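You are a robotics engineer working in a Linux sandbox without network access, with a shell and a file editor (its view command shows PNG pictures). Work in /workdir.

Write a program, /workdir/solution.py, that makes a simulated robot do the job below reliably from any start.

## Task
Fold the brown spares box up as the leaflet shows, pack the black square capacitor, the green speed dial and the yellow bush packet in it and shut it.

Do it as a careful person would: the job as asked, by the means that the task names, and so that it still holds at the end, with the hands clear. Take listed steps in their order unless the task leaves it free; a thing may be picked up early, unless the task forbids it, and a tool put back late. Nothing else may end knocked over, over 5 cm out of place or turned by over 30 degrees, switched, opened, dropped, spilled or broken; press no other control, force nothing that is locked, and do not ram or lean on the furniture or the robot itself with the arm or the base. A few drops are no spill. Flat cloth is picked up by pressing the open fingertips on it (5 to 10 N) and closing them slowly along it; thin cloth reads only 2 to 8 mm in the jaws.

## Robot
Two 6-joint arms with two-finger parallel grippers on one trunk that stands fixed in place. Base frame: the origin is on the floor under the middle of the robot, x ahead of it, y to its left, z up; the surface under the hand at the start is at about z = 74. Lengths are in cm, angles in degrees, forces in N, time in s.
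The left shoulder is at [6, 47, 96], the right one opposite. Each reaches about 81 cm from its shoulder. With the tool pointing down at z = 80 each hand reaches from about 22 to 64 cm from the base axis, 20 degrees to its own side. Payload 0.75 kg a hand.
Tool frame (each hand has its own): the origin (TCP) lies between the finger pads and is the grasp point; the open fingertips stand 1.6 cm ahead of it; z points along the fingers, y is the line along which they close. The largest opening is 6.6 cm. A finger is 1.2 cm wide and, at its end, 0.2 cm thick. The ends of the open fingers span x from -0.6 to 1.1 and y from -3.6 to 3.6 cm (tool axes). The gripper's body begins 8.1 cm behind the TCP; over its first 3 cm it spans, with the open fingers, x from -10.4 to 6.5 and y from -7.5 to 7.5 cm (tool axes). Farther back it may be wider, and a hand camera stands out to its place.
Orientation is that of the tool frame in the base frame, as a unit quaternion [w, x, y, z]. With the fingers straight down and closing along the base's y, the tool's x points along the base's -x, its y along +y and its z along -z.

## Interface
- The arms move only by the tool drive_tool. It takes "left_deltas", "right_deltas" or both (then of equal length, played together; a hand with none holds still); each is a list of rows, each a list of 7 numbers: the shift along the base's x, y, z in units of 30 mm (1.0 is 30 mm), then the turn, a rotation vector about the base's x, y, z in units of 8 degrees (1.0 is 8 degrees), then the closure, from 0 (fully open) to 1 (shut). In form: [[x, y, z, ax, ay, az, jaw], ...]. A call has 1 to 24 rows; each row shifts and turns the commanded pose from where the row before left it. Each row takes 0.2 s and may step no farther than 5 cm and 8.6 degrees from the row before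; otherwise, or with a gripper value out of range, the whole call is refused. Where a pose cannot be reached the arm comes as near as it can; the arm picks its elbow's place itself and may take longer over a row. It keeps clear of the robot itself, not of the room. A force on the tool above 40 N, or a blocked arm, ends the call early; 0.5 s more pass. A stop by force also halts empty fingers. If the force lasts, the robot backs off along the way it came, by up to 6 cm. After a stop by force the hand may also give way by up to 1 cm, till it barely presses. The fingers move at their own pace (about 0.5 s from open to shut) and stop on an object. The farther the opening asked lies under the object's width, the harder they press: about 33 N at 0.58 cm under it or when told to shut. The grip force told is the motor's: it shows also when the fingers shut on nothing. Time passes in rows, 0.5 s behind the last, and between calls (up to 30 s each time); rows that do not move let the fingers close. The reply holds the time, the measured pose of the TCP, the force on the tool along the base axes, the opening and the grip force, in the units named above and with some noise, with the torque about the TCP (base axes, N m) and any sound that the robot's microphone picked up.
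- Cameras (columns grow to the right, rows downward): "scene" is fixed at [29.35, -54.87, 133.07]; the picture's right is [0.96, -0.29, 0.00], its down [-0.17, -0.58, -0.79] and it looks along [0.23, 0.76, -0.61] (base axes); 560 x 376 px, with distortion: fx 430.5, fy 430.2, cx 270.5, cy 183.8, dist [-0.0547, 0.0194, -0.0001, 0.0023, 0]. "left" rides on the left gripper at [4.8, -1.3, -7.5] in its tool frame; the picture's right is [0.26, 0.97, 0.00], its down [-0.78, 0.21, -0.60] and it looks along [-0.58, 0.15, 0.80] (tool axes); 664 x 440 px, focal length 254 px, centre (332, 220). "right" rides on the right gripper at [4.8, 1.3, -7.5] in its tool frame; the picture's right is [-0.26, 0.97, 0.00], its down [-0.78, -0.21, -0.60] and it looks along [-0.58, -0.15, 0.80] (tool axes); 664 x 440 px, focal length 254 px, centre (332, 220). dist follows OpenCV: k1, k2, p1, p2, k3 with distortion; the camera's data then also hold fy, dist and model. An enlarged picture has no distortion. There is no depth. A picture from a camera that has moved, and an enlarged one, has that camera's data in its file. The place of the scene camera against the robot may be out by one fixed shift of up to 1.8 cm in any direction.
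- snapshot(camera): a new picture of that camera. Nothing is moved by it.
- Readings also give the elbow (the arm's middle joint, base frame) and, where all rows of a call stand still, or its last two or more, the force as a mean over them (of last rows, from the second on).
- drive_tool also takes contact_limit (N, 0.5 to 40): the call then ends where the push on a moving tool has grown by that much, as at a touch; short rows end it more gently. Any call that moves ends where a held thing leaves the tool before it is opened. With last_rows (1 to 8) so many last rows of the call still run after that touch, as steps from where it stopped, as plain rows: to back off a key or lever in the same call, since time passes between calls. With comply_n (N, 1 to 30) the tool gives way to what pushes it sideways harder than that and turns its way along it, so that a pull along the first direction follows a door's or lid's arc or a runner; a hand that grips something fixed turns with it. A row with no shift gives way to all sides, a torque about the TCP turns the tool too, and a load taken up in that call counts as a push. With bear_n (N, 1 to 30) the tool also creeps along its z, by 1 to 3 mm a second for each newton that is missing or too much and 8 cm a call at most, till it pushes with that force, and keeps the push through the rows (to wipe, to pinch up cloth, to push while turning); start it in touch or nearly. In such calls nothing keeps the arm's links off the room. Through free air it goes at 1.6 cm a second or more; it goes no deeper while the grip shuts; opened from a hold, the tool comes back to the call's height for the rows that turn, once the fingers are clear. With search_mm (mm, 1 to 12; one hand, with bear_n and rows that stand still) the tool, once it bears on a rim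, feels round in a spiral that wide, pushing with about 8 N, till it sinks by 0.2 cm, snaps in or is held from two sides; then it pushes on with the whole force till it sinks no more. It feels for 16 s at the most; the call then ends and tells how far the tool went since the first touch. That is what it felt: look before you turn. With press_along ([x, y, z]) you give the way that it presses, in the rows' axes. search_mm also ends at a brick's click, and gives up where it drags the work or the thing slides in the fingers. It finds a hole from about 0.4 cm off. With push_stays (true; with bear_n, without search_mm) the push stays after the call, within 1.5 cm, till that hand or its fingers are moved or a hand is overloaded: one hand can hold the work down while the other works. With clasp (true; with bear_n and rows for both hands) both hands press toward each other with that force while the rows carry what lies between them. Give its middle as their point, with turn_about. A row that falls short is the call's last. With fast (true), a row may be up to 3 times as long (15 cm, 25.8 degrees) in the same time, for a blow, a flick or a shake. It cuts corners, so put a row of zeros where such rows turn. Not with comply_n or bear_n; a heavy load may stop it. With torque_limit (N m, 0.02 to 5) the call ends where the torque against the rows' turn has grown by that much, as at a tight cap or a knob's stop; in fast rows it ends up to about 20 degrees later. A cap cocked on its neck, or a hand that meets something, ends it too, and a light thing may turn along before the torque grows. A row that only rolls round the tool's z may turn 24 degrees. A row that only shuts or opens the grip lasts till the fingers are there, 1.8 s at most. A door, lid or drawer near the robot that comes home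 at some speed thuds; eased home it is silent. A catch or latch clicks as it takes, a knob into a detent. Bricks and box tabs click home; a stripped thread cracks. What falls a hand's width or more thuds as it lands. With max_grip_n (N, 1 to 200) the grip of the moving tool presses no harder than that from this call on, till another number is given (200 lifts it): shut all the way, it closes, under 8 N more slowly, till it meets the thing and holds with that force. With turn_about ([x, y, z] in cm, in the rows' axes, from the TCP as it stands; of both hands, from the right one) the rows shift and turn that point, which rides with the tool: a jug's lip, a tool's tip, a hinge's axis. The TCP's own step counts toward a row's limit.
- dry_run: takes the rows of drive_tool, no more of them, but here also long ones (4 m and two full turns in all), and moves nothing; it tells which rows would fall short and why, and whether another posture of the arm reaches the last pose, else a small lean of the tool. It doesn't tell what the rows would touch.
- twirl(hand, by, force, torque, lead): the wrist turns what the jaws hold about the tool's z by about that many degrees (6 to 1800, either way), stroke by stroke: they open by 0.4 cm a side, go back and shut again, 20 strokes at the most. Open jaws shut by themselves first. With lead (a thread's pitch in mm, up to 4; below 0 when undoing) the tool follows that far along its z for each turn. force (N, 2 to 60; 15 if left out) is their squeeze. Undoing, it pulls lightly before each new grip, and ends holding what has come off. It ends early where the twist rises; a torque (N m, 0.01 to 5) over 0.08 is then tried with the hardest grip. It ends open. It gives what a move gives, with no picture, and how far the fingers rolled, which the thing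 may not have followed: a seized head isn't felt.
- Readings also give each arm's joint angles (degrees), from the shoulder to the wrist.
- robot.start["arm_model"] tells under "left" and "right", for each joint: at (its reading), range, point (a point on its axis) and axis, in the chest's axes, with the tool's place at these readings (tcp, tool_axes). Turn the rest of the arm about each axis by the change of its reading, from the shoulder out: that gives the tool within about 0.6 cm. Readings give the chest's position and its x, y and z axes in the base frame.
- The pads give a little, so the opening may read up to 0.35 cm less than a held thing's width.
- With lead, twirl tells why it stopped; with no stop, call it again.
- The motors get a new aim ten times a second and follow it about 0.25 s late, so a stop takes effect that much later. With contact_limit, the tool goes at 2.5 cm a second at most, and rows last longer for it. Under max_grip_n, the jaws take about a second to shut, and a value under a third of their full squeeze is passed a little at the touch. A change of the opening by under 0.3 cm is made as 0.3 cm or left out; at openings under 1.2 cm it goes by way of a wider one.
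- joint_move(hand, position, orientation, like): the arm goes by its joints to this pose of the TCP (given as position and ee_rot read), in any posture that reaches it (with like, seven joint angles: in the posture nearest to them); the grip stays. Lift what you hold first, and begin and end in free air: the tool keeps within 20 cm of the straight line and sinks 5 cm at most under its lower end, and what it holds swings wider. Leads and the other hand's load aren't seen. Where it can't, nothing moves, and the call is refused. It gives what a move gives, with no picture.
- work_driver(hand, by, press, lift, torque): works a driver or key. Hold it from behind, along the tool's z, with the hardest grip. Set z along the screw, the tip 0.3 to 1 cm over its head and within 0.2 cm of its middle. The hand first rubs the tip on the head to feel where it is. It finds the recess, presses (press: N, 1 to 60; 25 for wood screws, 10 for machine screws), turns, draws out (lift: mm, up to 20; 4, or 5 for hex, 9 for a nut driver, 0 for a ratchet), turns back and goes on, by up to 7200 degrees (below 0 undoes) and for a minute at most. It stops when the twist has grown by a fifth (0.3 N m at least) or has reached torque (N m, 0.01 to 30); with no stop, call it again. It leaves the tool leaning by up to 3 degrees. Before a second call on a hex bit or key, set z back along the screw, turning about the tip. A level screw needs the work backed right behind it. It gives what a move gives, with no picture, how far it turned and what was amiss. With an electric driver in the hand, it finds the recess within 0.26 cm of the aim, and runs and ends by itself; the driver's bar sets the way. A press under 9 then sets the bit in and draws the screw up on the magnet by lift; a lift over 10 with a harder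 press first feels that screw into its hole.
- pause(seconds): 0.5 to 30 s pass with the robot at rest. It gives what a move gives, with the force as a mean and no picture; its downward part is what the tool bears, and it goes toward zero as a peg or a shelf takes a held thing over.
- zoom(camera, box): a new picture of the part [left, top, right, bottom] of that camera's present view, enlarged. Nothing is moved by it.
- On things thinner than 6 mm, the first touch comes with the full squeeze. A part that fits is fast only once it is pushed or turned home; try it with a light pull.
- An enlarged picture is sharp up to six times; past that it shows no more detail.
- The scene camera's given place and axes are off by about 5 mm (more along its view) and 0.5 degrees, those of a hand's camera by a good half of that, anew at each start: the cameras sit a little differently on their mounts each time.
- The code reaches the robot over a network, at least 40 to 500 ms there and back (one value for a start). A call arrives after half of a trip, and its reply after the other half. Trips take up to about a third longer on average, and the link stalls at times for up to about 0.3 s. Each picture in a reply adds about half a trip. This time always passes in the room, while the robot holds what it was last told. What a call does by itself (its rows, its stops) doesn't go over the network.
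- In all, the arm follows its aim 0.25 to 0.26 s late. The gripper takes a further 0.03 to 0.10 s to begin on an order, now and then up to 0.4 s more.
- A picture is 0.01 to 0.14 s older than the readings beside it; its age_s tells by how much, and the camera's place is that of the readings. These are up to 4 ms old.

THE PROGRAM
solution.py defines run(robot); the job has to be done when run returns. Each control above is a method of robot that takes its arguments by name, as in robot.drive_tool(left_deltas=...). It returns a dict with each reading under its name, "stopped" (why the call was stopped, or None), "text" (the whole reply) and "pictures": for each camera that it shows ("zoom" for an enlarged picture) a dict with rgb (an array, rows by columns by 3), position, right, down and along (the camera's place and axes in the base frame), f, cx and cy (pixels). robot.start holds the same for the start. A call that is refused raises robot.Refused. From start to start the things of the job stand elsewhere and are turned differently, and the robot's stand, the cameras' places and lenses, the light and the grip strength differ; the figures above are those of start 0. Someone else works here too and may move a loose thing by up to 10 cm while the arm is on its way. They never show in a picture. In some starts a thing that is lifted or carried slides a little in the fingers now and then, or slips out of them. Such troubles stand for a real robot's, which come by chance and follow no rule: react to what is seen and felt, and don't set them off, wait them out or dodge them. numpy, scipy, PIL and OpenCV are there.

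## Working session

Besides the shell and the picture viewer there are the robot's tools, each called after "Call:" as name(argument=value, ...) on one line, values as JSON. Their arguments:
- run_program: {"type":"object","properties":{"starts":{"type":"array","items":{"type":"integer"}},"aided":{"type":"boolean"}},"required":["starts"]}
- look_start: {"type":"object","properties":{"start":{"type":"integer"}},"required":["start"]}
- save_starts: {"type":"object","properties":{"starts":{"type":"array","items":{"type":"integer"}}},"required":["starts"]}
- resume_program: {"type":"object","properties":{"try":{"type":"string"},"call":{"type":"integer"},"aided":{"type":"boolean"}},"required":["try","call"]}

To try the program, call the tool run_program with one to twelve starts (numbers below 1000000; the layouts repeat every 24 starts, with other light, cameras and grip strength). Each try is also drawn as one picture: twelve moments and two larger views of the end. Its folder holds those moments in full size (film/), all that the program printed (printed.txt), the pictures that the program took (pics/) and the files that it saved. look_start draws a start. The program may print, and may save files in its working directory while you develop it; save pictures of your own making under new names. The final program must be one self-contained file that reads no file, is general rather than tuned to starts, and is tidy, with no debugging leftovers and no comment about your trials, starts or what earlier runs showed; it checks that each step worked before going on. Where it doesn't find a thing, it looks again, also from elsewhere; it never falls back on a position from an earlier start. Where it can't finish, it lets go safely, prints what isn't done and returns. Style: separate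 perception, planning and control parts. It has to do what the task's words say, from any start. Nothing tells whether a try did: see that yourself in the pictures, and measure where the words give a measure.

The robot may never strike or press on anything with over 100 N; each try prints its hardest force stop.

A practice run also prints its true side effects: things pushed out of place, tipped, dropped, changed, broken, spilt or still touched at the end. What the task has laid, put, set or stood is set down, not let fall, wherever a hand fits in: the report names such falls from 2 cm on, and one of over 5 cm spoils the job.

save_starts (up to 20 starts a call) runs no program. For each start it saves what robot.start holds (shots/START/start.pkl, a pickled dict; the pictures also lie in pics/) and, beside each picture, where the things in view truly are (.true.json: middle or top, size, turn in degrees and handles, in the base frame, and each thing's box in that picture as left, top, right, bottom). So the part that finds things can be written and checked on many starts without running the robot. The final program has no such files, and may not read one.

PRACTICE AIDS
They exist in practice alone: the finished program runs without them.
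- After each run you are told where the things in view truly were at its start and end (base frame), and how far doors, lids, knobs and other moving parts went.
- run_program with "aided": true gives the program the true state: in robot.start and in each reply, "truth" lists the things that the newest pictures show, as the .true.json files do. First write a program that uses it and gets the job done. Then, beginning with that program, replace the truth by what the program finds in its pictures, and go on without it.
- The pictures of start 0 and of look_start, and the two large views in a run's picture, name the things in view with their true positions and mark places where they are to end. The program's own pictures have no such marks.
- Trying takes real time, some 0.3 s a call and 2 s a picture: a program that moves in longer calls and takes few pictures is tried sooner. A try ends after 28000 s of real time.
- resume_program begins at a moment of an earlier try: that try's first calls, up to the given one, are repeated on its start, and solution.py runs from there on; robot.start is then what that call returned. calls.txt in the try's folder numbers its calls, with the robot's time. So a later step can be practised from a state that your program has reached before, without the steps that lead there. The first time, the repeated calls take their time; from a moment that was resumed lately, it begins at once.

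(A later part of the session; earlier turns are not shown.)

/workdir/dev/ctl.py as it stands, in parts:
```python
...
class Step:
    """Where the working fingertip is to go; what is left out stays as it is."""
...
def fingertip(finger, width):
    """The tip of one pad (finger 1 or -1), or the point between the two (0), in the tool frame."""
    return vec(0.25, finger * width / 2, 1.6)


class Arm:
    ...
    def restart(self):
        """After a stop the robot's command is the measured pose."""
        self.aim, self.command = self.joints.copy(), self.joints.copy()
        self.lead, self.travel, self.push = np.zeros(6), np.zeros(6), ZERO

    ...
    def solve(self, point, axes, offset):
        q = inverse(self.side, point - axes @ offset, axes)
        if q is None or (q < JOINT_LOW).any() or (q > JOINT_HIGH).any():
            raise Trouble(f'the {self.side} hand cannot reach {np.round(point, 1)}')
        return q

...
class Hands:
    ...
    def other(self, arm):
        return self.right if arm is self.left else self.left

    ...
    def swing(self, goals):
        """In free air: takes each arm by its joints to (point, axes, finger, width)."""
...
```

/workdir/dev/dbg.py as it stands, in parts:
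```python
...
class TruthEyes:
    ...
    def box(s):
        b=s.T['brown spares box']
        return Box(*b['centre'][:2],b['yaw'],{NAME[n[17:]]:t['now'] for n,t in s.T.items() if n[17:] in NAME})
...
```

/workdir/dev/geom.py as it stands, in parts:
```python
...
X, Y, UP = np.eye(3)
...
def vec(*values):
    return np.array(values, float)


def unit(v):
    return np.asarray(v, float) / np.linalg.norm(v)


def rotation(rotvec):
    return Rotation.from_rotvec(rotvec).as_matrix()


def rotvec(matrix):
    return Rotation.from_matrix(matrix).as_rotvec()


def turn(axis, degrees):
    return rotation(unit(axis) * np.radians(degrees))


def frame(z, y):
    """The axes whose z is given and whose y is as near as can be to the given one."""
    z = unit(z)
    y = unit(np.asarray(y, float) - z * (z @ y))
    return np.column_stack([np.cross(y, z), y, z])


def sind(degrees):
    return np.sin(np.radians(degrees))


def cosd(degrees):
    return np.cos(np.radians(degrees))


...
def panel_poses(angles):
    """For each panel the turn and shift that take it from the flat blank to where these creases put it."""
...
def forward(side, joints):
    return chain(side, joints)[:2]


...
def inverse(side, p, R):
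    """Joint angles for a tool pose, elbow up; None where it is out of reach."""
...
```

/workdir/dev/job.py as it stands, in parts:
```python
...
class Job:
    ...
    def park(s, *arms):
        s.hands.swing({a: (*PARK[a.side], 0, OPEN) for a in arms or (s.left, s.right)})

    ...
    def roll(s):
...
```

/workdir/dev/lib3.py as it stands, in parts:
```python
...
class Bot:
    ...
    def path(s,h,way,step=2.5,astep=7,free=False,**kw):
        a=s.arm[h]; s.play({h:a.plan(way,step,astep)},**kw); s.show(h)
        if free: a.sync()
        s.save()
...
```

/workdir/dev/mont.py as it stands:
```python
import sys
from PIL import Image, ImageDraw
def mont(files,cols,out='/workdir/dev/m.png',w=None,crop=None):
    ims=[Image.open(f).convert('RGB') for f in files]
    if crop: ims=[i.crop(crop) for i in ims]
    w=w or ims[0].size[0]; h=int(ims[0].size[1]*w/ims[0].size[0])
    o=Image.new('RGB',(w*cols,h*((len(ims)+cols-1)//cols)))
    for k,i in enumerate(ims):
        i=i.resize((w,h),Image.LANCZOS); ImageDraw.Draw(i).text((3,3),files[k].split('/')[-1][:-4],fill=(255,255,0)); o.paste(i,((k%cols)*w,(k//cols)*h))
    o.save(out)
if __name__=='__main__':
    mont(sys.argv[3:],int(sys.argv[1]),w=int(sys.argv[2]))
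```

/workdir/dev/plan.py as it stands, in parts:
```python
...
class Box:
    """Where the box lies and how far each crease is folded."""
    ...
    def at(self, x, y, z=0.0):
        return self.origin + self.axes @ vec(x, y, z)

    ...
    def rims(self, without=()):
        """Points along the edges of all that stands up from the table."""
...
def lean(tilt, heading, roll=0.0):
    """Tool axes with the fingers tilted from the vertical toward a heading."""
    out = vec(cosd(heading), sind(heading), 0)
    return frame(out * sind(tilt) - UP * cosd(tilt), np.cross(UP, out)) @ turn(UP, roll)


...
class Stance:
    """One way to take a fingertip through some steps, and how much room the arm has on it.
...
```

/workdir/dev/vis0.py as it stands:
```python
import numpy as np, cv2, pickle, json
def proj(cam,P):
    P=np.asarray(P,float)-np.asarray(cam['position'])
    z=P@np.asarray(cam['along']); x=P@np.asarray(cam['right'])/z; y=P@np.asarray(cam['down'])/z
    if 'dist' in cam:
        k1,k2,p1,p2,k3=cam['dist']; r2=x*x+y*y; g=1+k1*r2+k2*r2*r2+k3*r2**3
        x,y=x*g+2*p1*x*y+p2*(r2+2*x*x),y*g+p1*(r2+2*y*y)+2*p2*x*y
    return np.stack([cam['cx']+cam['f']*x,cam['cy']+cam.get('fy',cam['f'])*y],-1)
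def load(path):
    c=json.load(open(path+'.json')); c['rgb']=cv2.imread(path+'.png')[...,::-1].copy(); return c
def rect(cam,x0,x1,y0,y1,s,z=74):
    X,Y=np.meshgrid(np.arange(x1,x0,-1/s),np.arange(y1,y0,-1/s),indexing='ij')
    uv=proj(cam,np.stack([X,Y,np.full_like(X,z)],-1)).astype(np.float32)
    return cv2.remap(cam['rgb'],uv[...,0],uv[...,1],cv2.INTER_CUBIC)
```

View /workdir/dev/m.png

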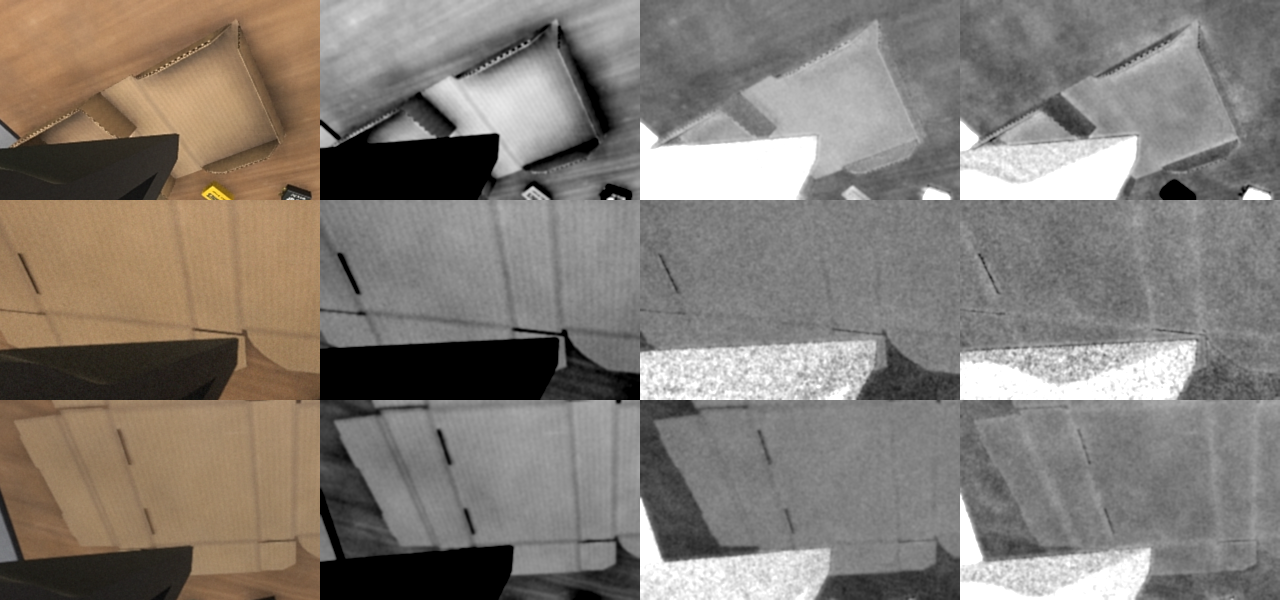

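```bash
cd /workdir; cat > solution.py <<'E'
import sys; sys.path.insert(0,'/workdir/dev')
from job import *
def run(robot):
    j=s=Job(robot); h=j.hands; box=j.box
    rng=np.random.default_rng(1); D=[]
    s.park()
    for side in ('left','right'):
        arm=h.arms[side]; other=h.other(arm)
        h.swing({other:(vec(32,34 if side=='right' else -34,102),lean(5,0),0,OPEN)})
        n=0
        while n<22:
            target=box.at(rng.uniform(-5,5),rng.uniform(-8,20))
            reach=target-SHOULDER[side]; az=np.degrees(np.arctan2(reach[1],reach[0]))
            axes=lean(rng.uniform(0,50),az+rng.uniform(-70,70),rng.uniform(-140,140))
            sight=axes@vec(-sind(12),0,cosd(12))
            cam=target-sight*rng.uniform(24,38)
            p=cam-axes@vec(4.8,0,-7.5)+axes@fingertip(0,OPEN)
            st=Stance(side,0,[Step(p,axes,OPEN)],box.rims())
            if st.ease<1 or p[2]<86: continue
            q=inverse(side,p-axes@fingertip(0,OPEN),axes)
            if min(forward(side,arm.aim+(q-arm.aim)*t)[0][2] for t in np.linspace(0,1,9))<86: continue
            try: h.swing({arm:(p,axes,0,OPEN)})
            except Trouble as e: log(e); arm.restart(); continue
            r=robot.snapshot(camera=side); n+=1
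            D.append(dict(side=side,pic=r['pictures'][side],q=arm.joints,travel=arm.travel,p=arm.position,R=arm.axes,reply={k:v for k,v in r.items() if k!='pictures'}))
        s.park(arm)
    pickle.dump((D,(*box.origin[:2],box.yaw)),open('D.pkl','wb'))
    log(D[0]['reply'].keys())
E
```

```text
(no output)
```

Call:
run_program(starts=[15,13], aided=true)

```text
start 15: the program ran to its end; ended at 158 s after 95 calls; force stops 0; side effects: none; picture: runs/071_start15/film.png
truly, at the start (base frame, cm): brown spares box middle [36.2, 13.9, 74.1], turned -3.0 degrees; black square capacitor middle [59.9, 21.8, 74.9], turned -24.0 degrees; brown spares box inside top [36.2, 14.1, 74.3], turned -3.0 degrees; green speed dial middle [61.3, 13.7, 74.9], turned 66.0 degrees; yellow bush packet middle [58.9, 0.2, 74.9], turned 102.0 degrees; brown spares box inner wall middle [35.2, -2.8, 74.1], turned to -0.0 degrees (shut 90.0, open 0.0); brown spares box wall top middle [35.4, 0.1, 74.1], turned to -0.0 degrees (shut 90.0, open 0.0); brown spares box front wall middle [35.6, 3.1, 74.1], turned to -0.0 degrees (shut 90.0, open 0.0); brown spares box back wall middle [36.8, 24.7, 74.1], turned to -0.0 degrees (shut 90.0, open 0.0); brown spares box left front ear middle [24.8, 3.8, 74.1], turned to -0.0 degrees (shut 90.0, open 0.0); brown spares box right front ear middle [46.3, 2.6, 74.1], turned to -0.0 degrees (shut 90.0, open 0.0); brown spares box left back ear middle [26.1, 25.3, 74.1], turned to 0.0 degrees (shut 90.0, open 0.0); brown spares box right back ear middle [47.6, 24.0, 74.1], turned to 0.0 degrees (shut 90.0, open 0.0); brown spares box left side middle [25.4, 14.6, 74.1], turned to -0.0 degrees (shut 90.0, open 0.0);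 brown spares box lid middle [37.5, 35.0, 74.1], turned to 0.0 degrees (shut 90.0, open 0.0); brown spares box right side middle [47.0, 13.3, 74.1], turned to -0.0 degrees (shut 90.0, open 0.0)
truly, at the end (base frame, cm): brown spares box middle [36.2, 13.9, 74.1], turned -3.0 degrees; black square capacitor middle [59.9, 21.8, 74.9], turned -24.0 degrees; brown spares box inside top [36.2, 14.1, 74.3], turned -3.0 degrees; green speed dial middle [61.3, 13.7, 74.9], turned 66.0 degrees; yellow bush packet middle [58.9, 0.2, 74.9], turned 102.0 degrees; brown spares box left lid wing middle [27.7, 35.9, 74.1], turned to 0.0 degrees (shut 90.0, open 0.0); brown spares box lid middle [37.5, 35.0, 74.1], turned to 0.0 degrees (shut 90.0, open 0.0); small folded blue t-shirt middle [40.0, -32.0, 77.1], turned -89.0 degrees; brown spares box inner wall middle [35.2, -2.8, 74.1], turned to -0.0 degrees (shut 90.0, open 0.0); brown spares box left back ear middle [26.1, 25.3, 74.1], turned to 0.0 degrees (shut 90.0, open 0.0); brown spares box back wall middle [36.8, 24.7, 74.1], turned to -0.0 degrees (shut 90.0, open 0.0); small folded grey t-shirt middle [40.3, -31.6, 75.0], turned -91.0 degrees; brown spares box wall top middle [35.4, 0.1, 74.1], turned to -0.0 degrees (shut 90.0, open 0.0); brown spares box lid flap middle [38.0, 44.8, 74.1], turned to 0.0 degrees (shut 90.0, open 0.0); brown spares box right lid wing middle [47.2, 34.8, 74.1], turned to 0.0 degrees (shut 90.0, open 0.0); brown spares box front wall middle [35.6, 3.1, 74.1], turned to -0.0 degrees (shut 90.0, open 0.0)
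truly, parts that move: brown spares box inner wall turns from 90 (shut) to 0 (open) degrees: -0 at the start, -0 to -0 on the way, -0 at the end; brown spares box wall top turns from 90 (shut) to 0 (open) degrees: -0 at the start, -0 to -0 on the way, -0 at the end; brown spares box front wall turns from 90 (shut) to 0 (open) degrees: -0 at the start, -0 to -0 on the way, -0 at the end; brown spares box back wall turns from 90 (shut) to 0 (open) degrees: -0 at the start, -0 to -0 on the way, -0 at the end; brown spares box left front ear turns from 90 (shut) to 0 (open) degrees: -0 at the start, -0 to -0 on the way, -0 at the end; brown spares box right front ear turns from 90 (shut) to 0 (open) degrees: -0 at the start, -0 to -0 on the way, -0 at the end; brown spares box left back ear turns from 90 (shut) to 0 (open) degrees: 0 at the start, 0 to 0 on the way, 0 at the end; brown spares box right back ear turns from 90 (shut) to 0 (open) degrees: 0 at the start, 0 to 0 on the way, 0 at the end

start 13: the program ran to its end; ended at 143 s after 95 calls; force stops 0; side effects: none; picture: runs/071_start13/film.png
truly, at the start (base frame, cm): brown spares box middle [38.4, 10.4, 74.1], turned -6.0 degrees; black square capacitor middle [58.1, 14.9, 74.9], turned -168.0 degrees; brown spares box inside top [38.4, 10.6, 74.3], turned -6.0 degrees; green speed dial middle [56.4, -4.7, 74.9], turned 56.0 degrees; yellow bush packet middle [61.0, 5.1, 74.9], turned 3.0 degrees; brown spares box inner wall middle [36.5, -6.2, 74.1], turned to -0.0 degrees (shut 90.0, open 0.0); brown spares box wall top middle [36.8, -3.3, 74.1], turned to -0.0 degrees (shut 90.0, open 0.0); brown spares box lid middle [40.7, 31.4, 74.1], turned to 0.0 degrees (shut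 90.0, open 0.0); brown spares box front wall middle [37.2, -0.3, 74.1], turned to -0.0 degrees (shut 90.0, open 0.0); brown spares box right lid wing middle [50.4, 30.7, 74.1], turned to 0.0 degrees (shut 90.0, open 0.0); brown spares box back wall middle [39.6, 21.2, 74.1], turned to -0.0 degrees (shut 90.0, open 0.0); brown spares box left front ear middle [26.4, 0.9, 74.1], turned to -0.0 degrees (shut 90.0, open 0.0); brown spares box lid flap middle [41.8, 41.2, 74.1], turned to 0.0 degrees (shut 90.0, open 0.0); brown spares box left lid wing middle [31.1, 32.8, 74.1], turned to 0.0 degrees (shut 90.0, open 0.0); brown spares box right back ear middle [50.3, 19.9, 74.1], turned to 0.0 degrees (shut 90.0, open 0.0); brown spares box right front ear middle [47.9, -1.5, 74.1], turned to -0.0 degrees (shut 90.0, open 0.0)
truly, at the end (base frame, cm): brown spares box middle [38.4, 10.4, 74.1], turned -6.0 degrees; black square capacitor middle [58.1, 14.9, 74.9], turned -168.0 degrees; brown spares box inside top [38.4, 10.6, 74.3], turned -6.0 degrees; green speed dial middle [56.4, -4.7, 74.9], turned 56.0 degrees; yellow bush packet middle [61.0, 5.1, 74.9], turned 3.0 degrees; brown spares box inner wall middle [36.5, -6.2, 74.1], turned to -0.0 degrees (shut 90.0, open 0.0); small folded blue t-shirt middle [40.0, -32.0, 77.1], turned -89.0 degrees; brown spares box left lid wing middle [31.1, 32.8, 74.1], turned to 0.0 degrees (shut 90.0, open 0.0); brown spares box wall top middle [36.8, -3.3, 74.1], turned to -0.0 degrees (shut 90.0, open 0.0); brown spares box lid middle [40.7, 31.4, 74.1], turned to 0.0 degrees (shut 90.0, open 0.0); small folded grey t-shirt middle [40.3, -31.6, 75.0], turned -91.0 degrees; brown spares box front wall middle [37.2, -0.3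, 74.1], turned to -0.0 degrees (shut 90.0, open 0.0); brown spares box lid flap middle [41.8, 41.2, 74.1], turned to 0.0 degrees (shut 90.0, open 0.0); brown spares box left back ear middle [28.8, 22.3, 74.1], turned to 0.0 degrees (shut 90.0, open 0.0); brown spares box left front ear middle [26.4, 0.9, 74.1], turned to -0.0 degrees (shut 90.0, open 0.0); brown spares box back wall middle [39.6, 21.2, 74.1], turned to -0.0 degrees (shut 90.0, open 0.0)
truly, parts that move: brown spares box inner wall turns from 90 (shut) to 0 (open) degrees: -0 at the start, -0 to -0 on the way, -0 at the end; brown spares box wall top turns from 90 (shut) to 0 (open) degrees: -0 at the start, -0 to -0 on the way, -0 at the end; brown spares box lid turns from 90 (shut) to 0 (open) degrees: 0 at the start, 0 to 0 on the way, 0 at the end; brown spares box front wall turns from 90 (shut) to 0 (open) degrees: -0 at the start, -0 to -0 on the way, -0 at the end; brown spares box right lid wing turns from 90 (shut) to 0 (open) degrees: 0 at the start, 0 to 0 on the way, 0 at the end; brown spares box back wall turns from 90 (shut) to 0 (open) degrees: -0 at the start, -0 to -0 on the way, -0 at the end; brown spares box left front ear turns from 90 (shut) to 0 (open) degrees: -0 at the start, -0 to -0 on the way, -0 at the end; brown spares box lid flap turns from 90 (shut) to 0 (open) degrees: 0 at the start, 0 to 0 on the way, 0 at the end
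```

```bash
cd /workdir; dev/L 2 300; python3 dev/mont.py 4 380 $(ls runs/071*/pics/*left.png | sed -n '2,7p') $(ls runs/071*/pics/*right.png | sed -n '2,7p')
```

```text
## runs/071_start13
LOOK 0.0 box(38.4,10.4,-6) 
dict_keys(['stopped', 'text', 'taken', 'truth'])
## runs/071_start15
LOOK 0.0 box(36.2,13.9,-3) 
dict_keys(['stopped', 'text', 'taken', 'truth'])
```

View /workdir/dev/m.png

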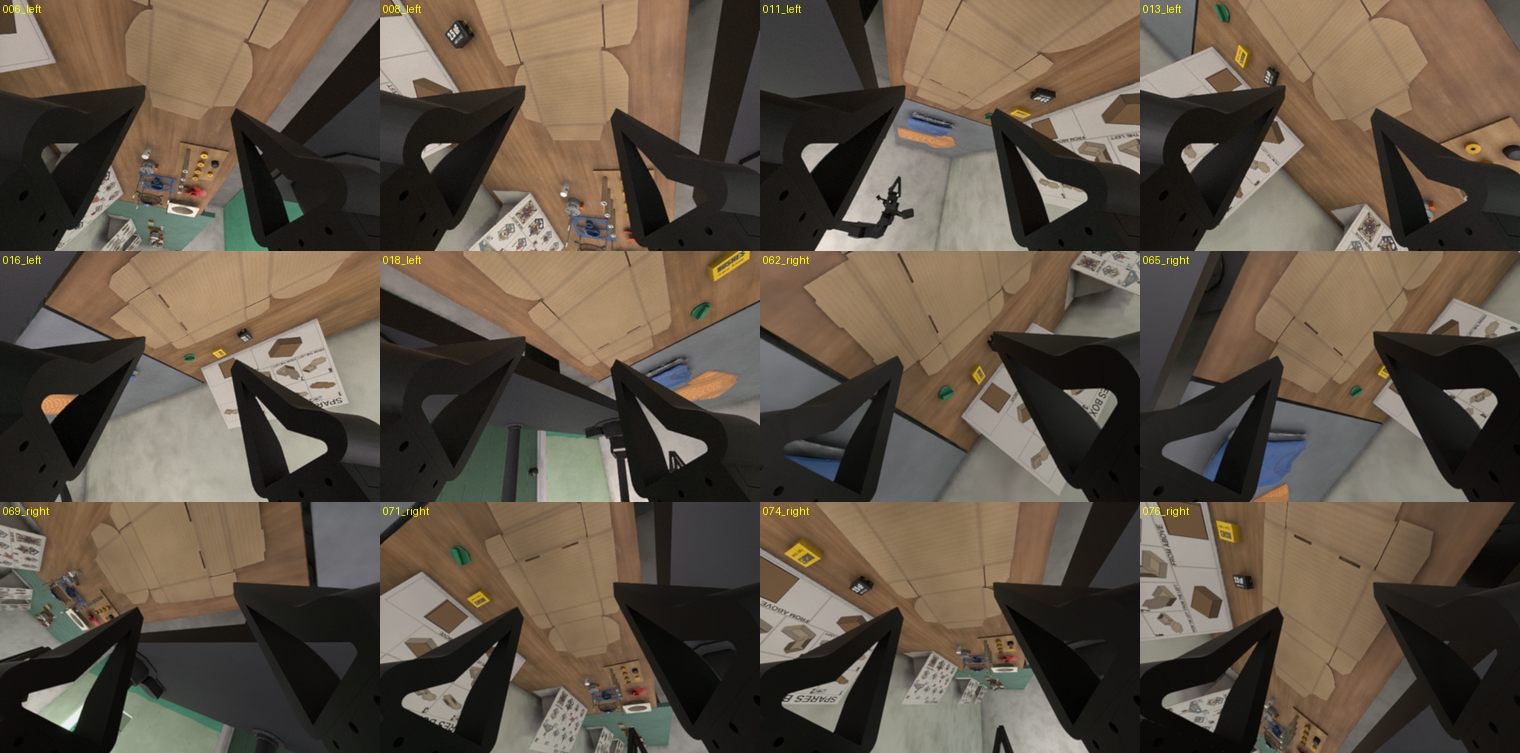

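```bash
cd /workdir/dev; cat > s1.py <<'E'
import pickle,json,glob,cv2,numpy as np
from vis0 import proj
from geom import *
def stats(pic,b):
    g=np.log(cv2.GaussianBlur(pic['rgb'].astype(np.float32),(0,0),1.5)+6); H=g[...,1]-g[...,0]; B=g[...,2]-g[...,1]; L=g.mean(2)
    R=turn(UP,b[2]); o=vec(b[0],b[1],74); rng=np.random.default_rng(0); out=[]
    for P in (np.c_[rng.uniform(-6,6,3000),rng.uniform(-14,28,3000),np.zeros(3000)]@R.T+o, np.c_[rng.uniform(58,66,3000),rng.uniform(-8,50,3000),np.full(3000,74)]):
        uv=proj(pic,P).round().astype(int); ok=(uv[:,0]>=0)&(uv[:,0]<664)&(uv[:,1]>=0)&(uv[:,1]<440); u,v=uv[ok].T
        k=(B[v,u]<-0.15); u,v=u[k],v[k]
        out+=[np.median(H[v,u]),np.std(H[v,u]),np.median(B[v,u]),np.median(L[v,u])] if len(u)>30 else [np.nan]*4
    return np.array(out+[np.median(L[330:380,30:60]),np.percentile(L[400:,:],99)])
np.set_printoptions(precision=2,suppress=True,linewidth=200)
A=[]
for k in range(24):
    d=pickle.load(open(f'/workdir/shots/{k}/start.pkl','rb'))
    b=[t for f in glob.glob(f'/workdir/shots/{k}/pics/*.true.json') for t in json.load(open(f))['things'] if t['name']=='brown spares box'][0]
    for s in ('left','right'): A.append(stats(d['pictures'][s],(*b['centre'][:2],b['yaw'])))
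A=np.array(A); print('cardH sd B L woodH sd B L finger'); print(np.nanpercentile(A,[0,10,50,90,100],axis=0)); print(np.nanpercentile(A[:,0]-A[:,4],[0,10,50,90,100]),np.nanpercentile(A[:,3]-A[:,8],[0,10,50,90,100]))
D,b=pickle.load(open('/workdir/runs/071_start13/D.pkl','rb'))
A=np.array([stats(d['pic'],b) for d in D[:22]]); print(np.nanpercentile(A,[0,10,50,90,100],axis=0))
E
python3 s1.py 2>&1 | grep -v Warn
```

```text
cardH sd B L woodH sd B L finger
[[-0.23  0.   -0.32  4.81 -0.3   0.03 -0.38  3.73  2.96  4.84]
 [-0.21  0.   -0.29  4.86 -0.28  0.03 -0.34  4.46  3.33  5.09]
 [-0.18  0.01 -0.26  4.99 -0.25  0.08 -0.32  4.66  3.55  5.26]
 [-0.14  0.03 -0.22  5.12 -0.2   0.21 -0.28  4.81  3.96  5.42]
 [-0.09  0.06 -0.21  5.22 -0.11  0.26 -0.23  4.98  4.65  5.51]]
[-0.11  0.06  0.08  0.08  0.09] [0.38 1.   1.41 1.67 1.85]
[[-0.19  0.   -0.27  4.86 -0.27  0.02 -0.33  4.51  2.78  5.12]
 [-0.19  0.   -0.27  4.91 -0.27  0.04 -0.33  4.55  3.24  5.17]
 [-0.19  0.01 -0.26  4.95 -0.26  0.09 -0.32  4.64  3.49  5.26]
 [-0.18  0.01 -0.25  5.   -0.26  0.15 -0.31  4.73  3.56  5.34]
 [-0.18  0.01 -0.25  5.02 -0.26  0.26 -0.3   4.77  3.61  5.43]]
```

```bash
cd /workdir/dev; cat > see.py <<'E'
import cv2
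from scipy.ndimage import gaussian_filter1d, uniform_filter1d
from plan import *

# ---------------------------------------------------------------- perception

NAMES = list(PANELS)
CREASES = NAMES[1:]
HUE_STEP = 0.075        # log(green / red) of card over that of wood


def _lineage(name):
    return [name] + _lineage(PANELS[name][0]) if name else []


def _edge_samples():
    """Points along all cuts, creases and slots of the flat blank: panel, place, direction."""
    lines = [(0, vec(s * 2.9, -7.36), vec(s * 6.1, -7.36)) for s in (1, -1)]
    for index, name in reversed(list(enumerate(NAMES))):
        outline = np.array(PANELS[name][3], float)
        lines += [(index, a, b) for a, b in zip(outline, np.roll(outline, -1, 0))]
    panels, places, directions = [], np.zeros((0, 2)), []
    for index, a, b in lines:
        count = int(np.linalg.norm(b - a) / 0.8)
        children = [np.float32(panel[3]) for panel in PANELS.values() if panel[0] == NAMES[index]]
        for place in a + np.outer(np.arange(count) + 0.5, b - a) / max(count, 1):
            if all(cv2.pointPolygonTest(child, tuple(place), True) < -0.05 for child in children):
                panels.append(index)
                directions.append([*unit(b - a), 0])
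                places = np.vstack([places, place])
    return np.array(panels), np.c_[places, np.full(len(places), CARD / 2)], np.array(directions)


EDGE_PANEL, EDGE_PLACE, EDGE_DIRECTION = _edge_samples()
EDGE_MOVED_BY = np.array([[crease in _lineage(name) for crease in CREASES] for name in NAMES])[EDGE_PANEL]


def _half_planes(outline):
    hull = cv2.convexHull(np.float32(outline))[:, 0].astype(float)
    along = np.roll(hull, -1, 0) - hull
    outward = along[:, ::-1] * (1, -1) / np.linalg.norm(along, axis=1)[:, None]
    return outward, (outward * hull).sum(1)


PANEL_BOUNDS = [_half_planes(panel[3]) for panel in PANELS.values()]


class Shape:
    """The box's edges, faces and creases in the base frame."""

    def __init__(self, box):
        poses = panel_poses(box.angles).values()
        self.turns = np.array([box.axes @ R for R, _ in poses])
        self.shifts = np.array([box.at(*t) for _, t in poses])
        self.points = np.einsum('nij,nj->ni', self.turns[EDGE_PANEL], EDGE_PLACE) + self.shifts[EDGE_PANEL]
        self.directions = np.einsum('nij,nj->ni', self.turns[EDGE_PANEL], EDGE_DIRECTION)
        placed = list(zip(PANELS.values(), self.turns, self.shifts))
        self.faces = [np.c_[panel[3], np.full(len(panel[3]), CARD / 2)] @ R.T + t for panel, R, t in placed]
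        self.pivots = np.array([R @ vec(*panel[1], CARD / 2) + t for panel, R, t in placed[1:]])
        self.hinges = np.array([R @ panel[2] for panel, R, _ in placed[1:]])

    def hidden_from(self, eye):
        """Which edge points lie behind another panel."""
        hidden = np.zeros(len(self.points), bool)
        for index, (R, t, (outward, bound)) in enumerate(zip(self.turns, self.shifts, PANEL_BOUNDS)):
            start, ends = (eye - t) @ R - UP * CARD / 2, (self.points - t) @ R - UP * CARD / 2
            behind = (ends[:, 2] * np.sign(start[2]) < -0.1) & (EDGE_PANEL != index)
            hits = start + (ends[behind] - start) * (start[2] / (start[2] - ends[behind, 2]))[:, None]
            hidden[behind] |= (hits[:, :2] @ outward.T < bound + 0.1).all(1)
        return hidden


def finger_hulls(width):
    """Convex pieces that enclose the fingers, in the tool frame."""
    sections = ((2.0, 0.9, 0.5), (-3.0, 2.7, 2.3)), ((-2.4, 2.7, 5.5), (-5.0, 3.2, 6.0))
    return [np.array([(0.25 + a * half, s * (width / 2 + y), z) for z, half, back in piece for a in (1, -1) for y in (-0.3, back)])
            for piece in sections for s in (1, -1)]


class View:
    """A hand camera's picture, and where it is believed to have been taken from."""

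    def __init__(self, picture, arm, others=()):
        self.side, self.rgb = arm.side, picture['rgb']
        self.focal, self.middle = picture['f'], vec(picture['cx'], picture['cy'])
        self.eye = vec(*picture['position'])
        self.axes = frame(picture['along'], picture['down'])
        logs = np.log(self.rgb.astype(np.float32) + 6)
        self.light, self.hue = logs.mean(2), logs[..., 1] - logs[..., 0]
        self.blue = cv2.GaussianBlur(logs[..., 2] - logs[..., 1], (0, 0), 1.2)
        self.clear = np.ones(self.light.shape, np.float32)
        for hull in finger_hulls(arm.opening):
            cv2.fillConvexPoly(self.clear, cv2.convexHull(self.project(hull @ arm.axes.T + arm.position)[0].astype(np.int32)), 0)
        self.clear[[0, -1]] = self.clear[:, [0, -1]] = 0
        self.brown = (self.blue < -0.14) & (self.light > 4.2) & (self.clear > 0)

    def hue_counts(self):
        return np.histogram(cv2.GaussianBlur(self.hue, (0, 0), 2)[self.brown], 100, (-0.5, 0))[0]

    def tell_card(self, card_hue):
        """How much each pixel looks like card: 1 for card, 0 for anything else, a half where it is too dark to say."""
        hue = cv2.GaussianBlur(self.hue, (0, 0), 1.0) - card_hue
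        card = np.interp(hue / HUE_STEP, (-0.85, -0.25, 0.6, 1.2), (0, 1, 1, 0)) * np.interp(self.blue, (-0.7, -0.55, -0.14, -0.08), (0, 1, 1, 0))
        lit = np.interp(self.light - np.median(self.light[self.brown]), (-0.9, -0.45), (0, 1)) * self.clear
        self.card = np.float32(0.5 + (card - 0.5) * lit)

    def project(self, points):
        """Pixels, and pixels per centimetre there."""
        local = (points - self.eye) @ self.axes
        scale = self.focal / np.maximum(local[..., 2], 0.5)
        return self.middle + local[..., :2] * scale[..., None], scale

    def ground(self, pixels, height=0.0):
        """Where the rays of these pixels meet the level at this height over the table."""
        rays = np.concatenate([(pixels - self.middle) / self.focal, np.ones_like(pixels[..., :1])], -1) @ self.axes.T
        return self.eye + rays * ((TABLE_Z + height - self.eye[2]) / np.minimum(rays[..., 2:], -0.05))

    @staticmethod
    def sample(image, pixels, outside=0.0):
        grid = np.float32(pixels).reshape(len(pixels), -1, 2)
        return cv2.remap(image, grid, None, cv2.INTER_LINEAR, borderValue=outside).reshape(pixels.shape[:-1])

    def silhouette(self, shape):
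        mask = np.zeros(self.light.shape, np.float32)
        for face in shape.faces:
            cv2.fillPoly(mask, [np.int32(self.project(face)[0] * 8)], 1, shift=3)
        return mask


class Sight:
    """The edge points of a shape that a view shows, with the direction across each in the picture."""

    def __init__(self, view, shape):
        self.view = view
        pixels, scale = view.project(shape.points)
        along = view.project(shape.points + shape.directions * 0.1)[0] - pixels
        length = np.linalg.norm(along, axis=1) + 1e-9
        shown = (view.sample(view.clear, pixels) > 0.99) & ~shape.hidden_from(view.eye) & (length > 0.02 * scale) & (scale < 60)
        self.index = np.flatnonzero(shown)
        self.pixels, self.scale = pixels[shown], scale[shown]
        self.along = (along / length[:, None])[shown]
        self.across = self.along[:, ::-1] * (1, -1)
        self.weight = np.minimum(length / (0.1 * scale), 1)[shown]
        self.mask = view.silhouette(shape)

    def profiles(self, image, offsets, outside=0.0):
        """The image across each edge, at these offsets in centimetres."""
        steps = offsets[:, None, None] * self.across[:, None, None] + vec(-0.3, -0.1, 0.1, 0.3)[:, None] * self.along[:, None, None]
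        return self.view.sample(image, self.pixels[:, None, None] + steps * self.scale[:, None, None, None], outside).mean(2)

    def outline_strength(self, reach):
        """Where, within reach of each outline point, card gives way to something else."""
        offsets = np.arange(-reach - 0.8, reach + 0.81, 0.1)
        polarity = self.profiles(self.mask, vec(-0.7, -0.35, 0.35, 0.7)) @ vec(0.5, 0.5, -0.5, -0.5)
        card = uniform_filter1d(self.profiles(self.view.card, offsets, 0.5), 7, axis=1)
        return offsets[8:-8], (card[:, 4:-12] - card[:, 12:-4]) * np.where(abs(polarity) > 0.7, np.sign(polarity), 0)[:, None]

    def edge_strength(self, reach):
        """Steps in hue or light, and dark lines, within reach of each edge point; about 1 for a plain edge."""
        offsets = np.arange(-reach - 0.48, reach + 0.49, 0.06)
        light, hue = (self.profiles(image, offsets) for image in (self.view.light, self.view.hue))
        slope = lambda profile: gaussian_filter1d(profile, 2.0, order=1, axis=1) * 7
        line = np.maximum(gaussian_filter1d(light, 3.0, order=2, axis=1) - light * gaussian_filter1d(np.ones(1), 3.0, order=2), 0) * 35
        strength = np.sqrt((slope(hue) / HUE_STEP) ** 2 + (slope(light) / 0.3) ** 2 + (line / 0.2) ** 2)
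        return offsets[8:-8], (strength * (self.profiles(self.view.clear, offsets).min(1) > 0.99)[:, None])[:, 8:-8]

    def matches(self, reach):
        """By how much each edge point is off across its edge, and how sure that is."""
        offsets, strength = self.outline_strength(reach) if reach > 0.6 else self.edge_strength(reach)
        peaks = np.zeros_like(strength)
        peaks[:, 1:-1] = strength[:, 1:-1] * ((strength[:, 1:-1] >= strength[:, 2:]) & (strength[:, 1:-1] >= strength[:, :-2]))
        best = (np.minimum(peaks, 1.5) * np.exp(-(offsets / reach) ** 2)).argmax(1)
        return offsets[best], np.clip(peaks[np.arange(len(best)), best] * 2 - 0.5, 0, 1) * self.weight

    def agreement(self):
        """How well the picture bears the shape out: by its edges, and by the card within its outline."""
        if not len(self.index):
            return 0.0
        edges = (np.minimum(self.edge_strength(0.15)[1].max(1), 1) - 0.4) @ self.weight
        return edges + ((self.view.card - 0.5) * self.mask).sum() / np.median(self.scale) ** 2


def search(view, box, reach, spread):
    """Where within reach (cm) and spread (degrees) the box's outline covers most card: (score, x, y, yaw)."""
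    cell, half = 0.4, int((38 + reach) / 0.4)
    grid = (np.indices((2 * half + 1,) * 2).transpose(2, 1, 0) - half) * cell + box.origin[:2]
    pixels, scale = view.project(np.dstack([grid, np.full(grid.shape[:2], TABLE_Z)]))
    card = np.float32((view.sample(view.card, pixels, 0.5) - 0.5) * np.minimum(scale / 5, 1))
    best = (-np.inf,)
    for yaw in box.yaw + np.arange(-spread, spread + 1, 2.5):
        mask = np.zeros((191, 191), np.float32)
        for face in Shape(Box(*box.origin[:2], yaw, box.angles)).faces:
            shadow = view.eye + (face - view.eye) * (view.eye[2] - TABLE_Z) / np.maximum(view.eye[2] - face[:, 2:], 2)
            cv2.fillPoly(mask, [np.int32(((shadow - box.origin)[:, :2] / cell + 95) * 8)], 1, shift=3)
        scores = cv2.matchTemplate(card, mask - cv2.GaussianBlur(mask, (0, 0), 7) * 0.85, cv2.TM_CCORR) * cell ** 2
        _, score, _, place = cv2.minMaxLoc(scores)
        best = max(best, (score, *(box.origin[:2] + (vec(*place) - (half - 95)) * cell), yaw))
    return best
E
cat > s2.py <<'E'
import pickle,time,sys
from see import *
np.set_printoptions(precision=2,suppress=True,linewidth=200)
class A: pass
def mkview(d):
    a=A(); a.side,a.axes,a.position,a.opening=d['side'],d['R'],d['p'],d.get('w',6.6); return View(d['pic'],a)
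def draw(v,box,S=1):
    im=(v.rgb*(0.5+0.5*v.clear[...,None])).astype(np.uint8); im=cv2.resize(im,None,fx=S,fy=S,interpolation=cv2.INTER_CUBIC); s=Sight(v,Shape(box))
    if len(s.index):
        o,w=s.matches(0.3)
        for p,k in zip(s.pixels,w/s.weight): cv2.circle(im,tuple(np.int32((p+0.5)*S)),1,(0,255,0) if k>0.5 else (255,0,0),-1)
    return im
def save(ims,cols):
    ims=ims+[ims[0]*0]*(-len(ims)%cols); cv2.imwrite('m.png',np.vstack([np.hstack(ims[i:i+cols]) for i in range(0,len(ims),cols)])[...,::-1])
def camfit(v,box):
    eye0,axes0=v.eye.copy(),v.axes.copy()
    sc,x,y,yaw=search(v,box,5,7.5)
    R=turn(UP,box.yaw-yaw); v.eye=box.origin+R@(v.eye-vec(x,y,TABLE_Z)); v.axes=R@v.axes
    sh=Shape(box)
    for reach in (2,2,1.5,1,1,0.8,0.5,0.5,0.3,0.3):
        s=Sight(v,sh); off,w=s.matches(reach)
        P=sh.points[s.index]-v.eye; loc=P@v.axes
        g=np.c_[s.across,-(s.across*loc[:,:2]).sum(1)/loc[:,2]]@v.axes.T
        J=np.c_[-g,-np.cross(P,g)]
        e=np.r_[v.eye-eye0,rotvec(v.axes@axes0.T)]; prior=np.diag(1/vec(2,2,2,.1,.1,.1)**2); d=np.zeros(6)
        for _ in range(4):
            W=w/(1+((off-J@d)/(0.35*reach))**2)**2/0.3**2
            H=J.T@(J*W[:,None]); d=np.linalg.solve(H+prior,J.T@(W*off)-prior@e)
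        v.eye=v.eye+d[:3]; v.axes=rotation(d[3:])@v.axes
    return np.r_[v.eye-eye0,rotvec(v.axes@axes0.T)],H,(w*(abs(off)<0.2)).sum()/s.weight.sum(),len(w),eye0
if __name__=='__main__':
    out={}
    for run in ('071_start13','071_start15'):
        D,b=pickle.load(open(f'/workdir/runs/{run}/D.pkl','rb')); box=Box(*b); ims=[]
        V=[mkview(d) for d in D]
        for side in ('left','right'):
            h=gaussian_filter1d(sum(v.hue_counts() for v in V if v.side==side).astype(float),2); c=-0.5+0.005*((h[15:]*h[:-15]).argmax()+15.5); print(side,c)
            for v,d in zip(V,D):
                if v.side!=side: continue
                v.tell_card(c); t=time.time(); e,H,q,n,eye0=camfit(v,box); out.setdefault(run,[]).append((d['side'],d['q'],d['travel'],eye0,e,H,q,n,d['p'],d['R']))
                if run.endswith('13') and len(ims)%3==0: print(e[:3],np.degrees(e[3:]),'q%.2f n%d t%.2f'%(q,n,time.time()-t),d['q'].round())
                ims.append(draw(v,box)[:300])
        print(np.array([o[6] for o in out[run]]))
    pickle.dump(out,open('cal.pkl','wb')); save([ims[i] for i in (0,5,11,24,30,37)],2)
E
python3 s2.py
```

```text
left -0.1875
[-0.08 -0.03 -0.07] [ 1.66 -0.64 -2.32] q0.58 n149 t0.08 [ 37.   8. 101.  -8.  71. 127.]
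[ 0.35  0.04 -0.16] [ 2.13  0.76 -2.71] q0.60 n215 t0.06 [ 14. -15. 121.  24.  59.  35.]
[ 0.33 -0.36  0.22] [ 2.06 -2.09 -2.41] q0.66 n192 t0.06 [ 90.  16. 111. -51.  62.   7.]
[ 0.12 -0.39 -0.19] [ 2.3  -0.54 -2.29] q0.51 n308 t0.08 [  12.   26.   74.   29.   85. -148.]
[0.5  0.09 0.59] [ 2.17 -0.31 -2.65] q0.64 n270 t0.07 [ 56. -11. 126. -18.  52.  12.]
[0.17 0.01 0.13] [ 2.57 -1.59 -2.64] q0.62 n172 t0.06 [ 44.  11. 100.   8.  52. -68.]
[0.14 0.27 0.58] [ 1.75 -0.77 -3.15] q0.60 n191 t0.05 [ 77. -11. 134. -47.  60.  80.]
[ 0.21 -0.18 -0.14] [ 2.01 -1.31 -2.33] q0.57 n289 t0.07 [ 64.   6.  90. -11.  79.  96.]
right -0.1825
[-0.11 -0.29 -0.77] [-0.29  0.27 -1.39] q0.56 n336 t0.07 [  52.    6.  104.   17.   43. -126.]
[ 0.13  0.03 -0.88] [ 0.21 -0.12 -1.07] q0.64 n257 t0.07 [ 78.  41.  65. -32.  71. -30.]
[ 0.58  0.55 -0.67] [-0.28  0.96 -1.66] q0.55 n246 t0.07 [31. 21. 94. 45. 57. 28.]
[ 0.43  0.15 -0.53] [ 0.35  0.71 -0.75] q0.69 n231 t0.06 [ 79.  30.  81. -38.  58.  27.]
[-0.03  0.29 -0.64] [-0.4   0.26 -1.63] q0.57 n332 t0.08 [ 59.  23.  68.   4.  76. -46.]
[ 0.24  0.29 -0.38] [-0.19  0.89 -1.31] q0.61 n257 t0.07 [ 56.  23.  92.   8.  40. -15.]
[ 0.65  0.35 -0.8 ] [ 0.43  0.34 -0.74] q0.56 n323 t0.07 [ 76.   3. 110. -29.  43.  70.]
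[0.58 0.56 0.62 0.6  0.65 0.6  0.66 0.65 0.59 0.51 0.62 0.6  0.64 0.68 0.55 0.62 0.61 0.55 0.6  0.57 0.55 0.57 0.64 0.62 0.56 0.58 0.64 0.64 0.65 0.6  0.55 0.63 0.57 0.69 0.69 0.62 0.57 0.68 0.51
 0.61 0.62 0.69 0.56 0.65]
left -0.14750000000000002
right -0.1725
[0.65 0.54 0.63 0.61 0.67 0.62 0.69 0.68 0.63 0.57 0.62 0.61 0.65 0.7  0.55 0.62 0.6  0.58 0.6  0.58 0.56 0.6  0.6  0.6  0.54 0.64 0.6  0.67 0.55 0.53 0.61 0.52 0.7  0.61 0.63 0.54 0.61 0.67 0.65
 0.57 0.64 0.55 0.55 0.62]
```

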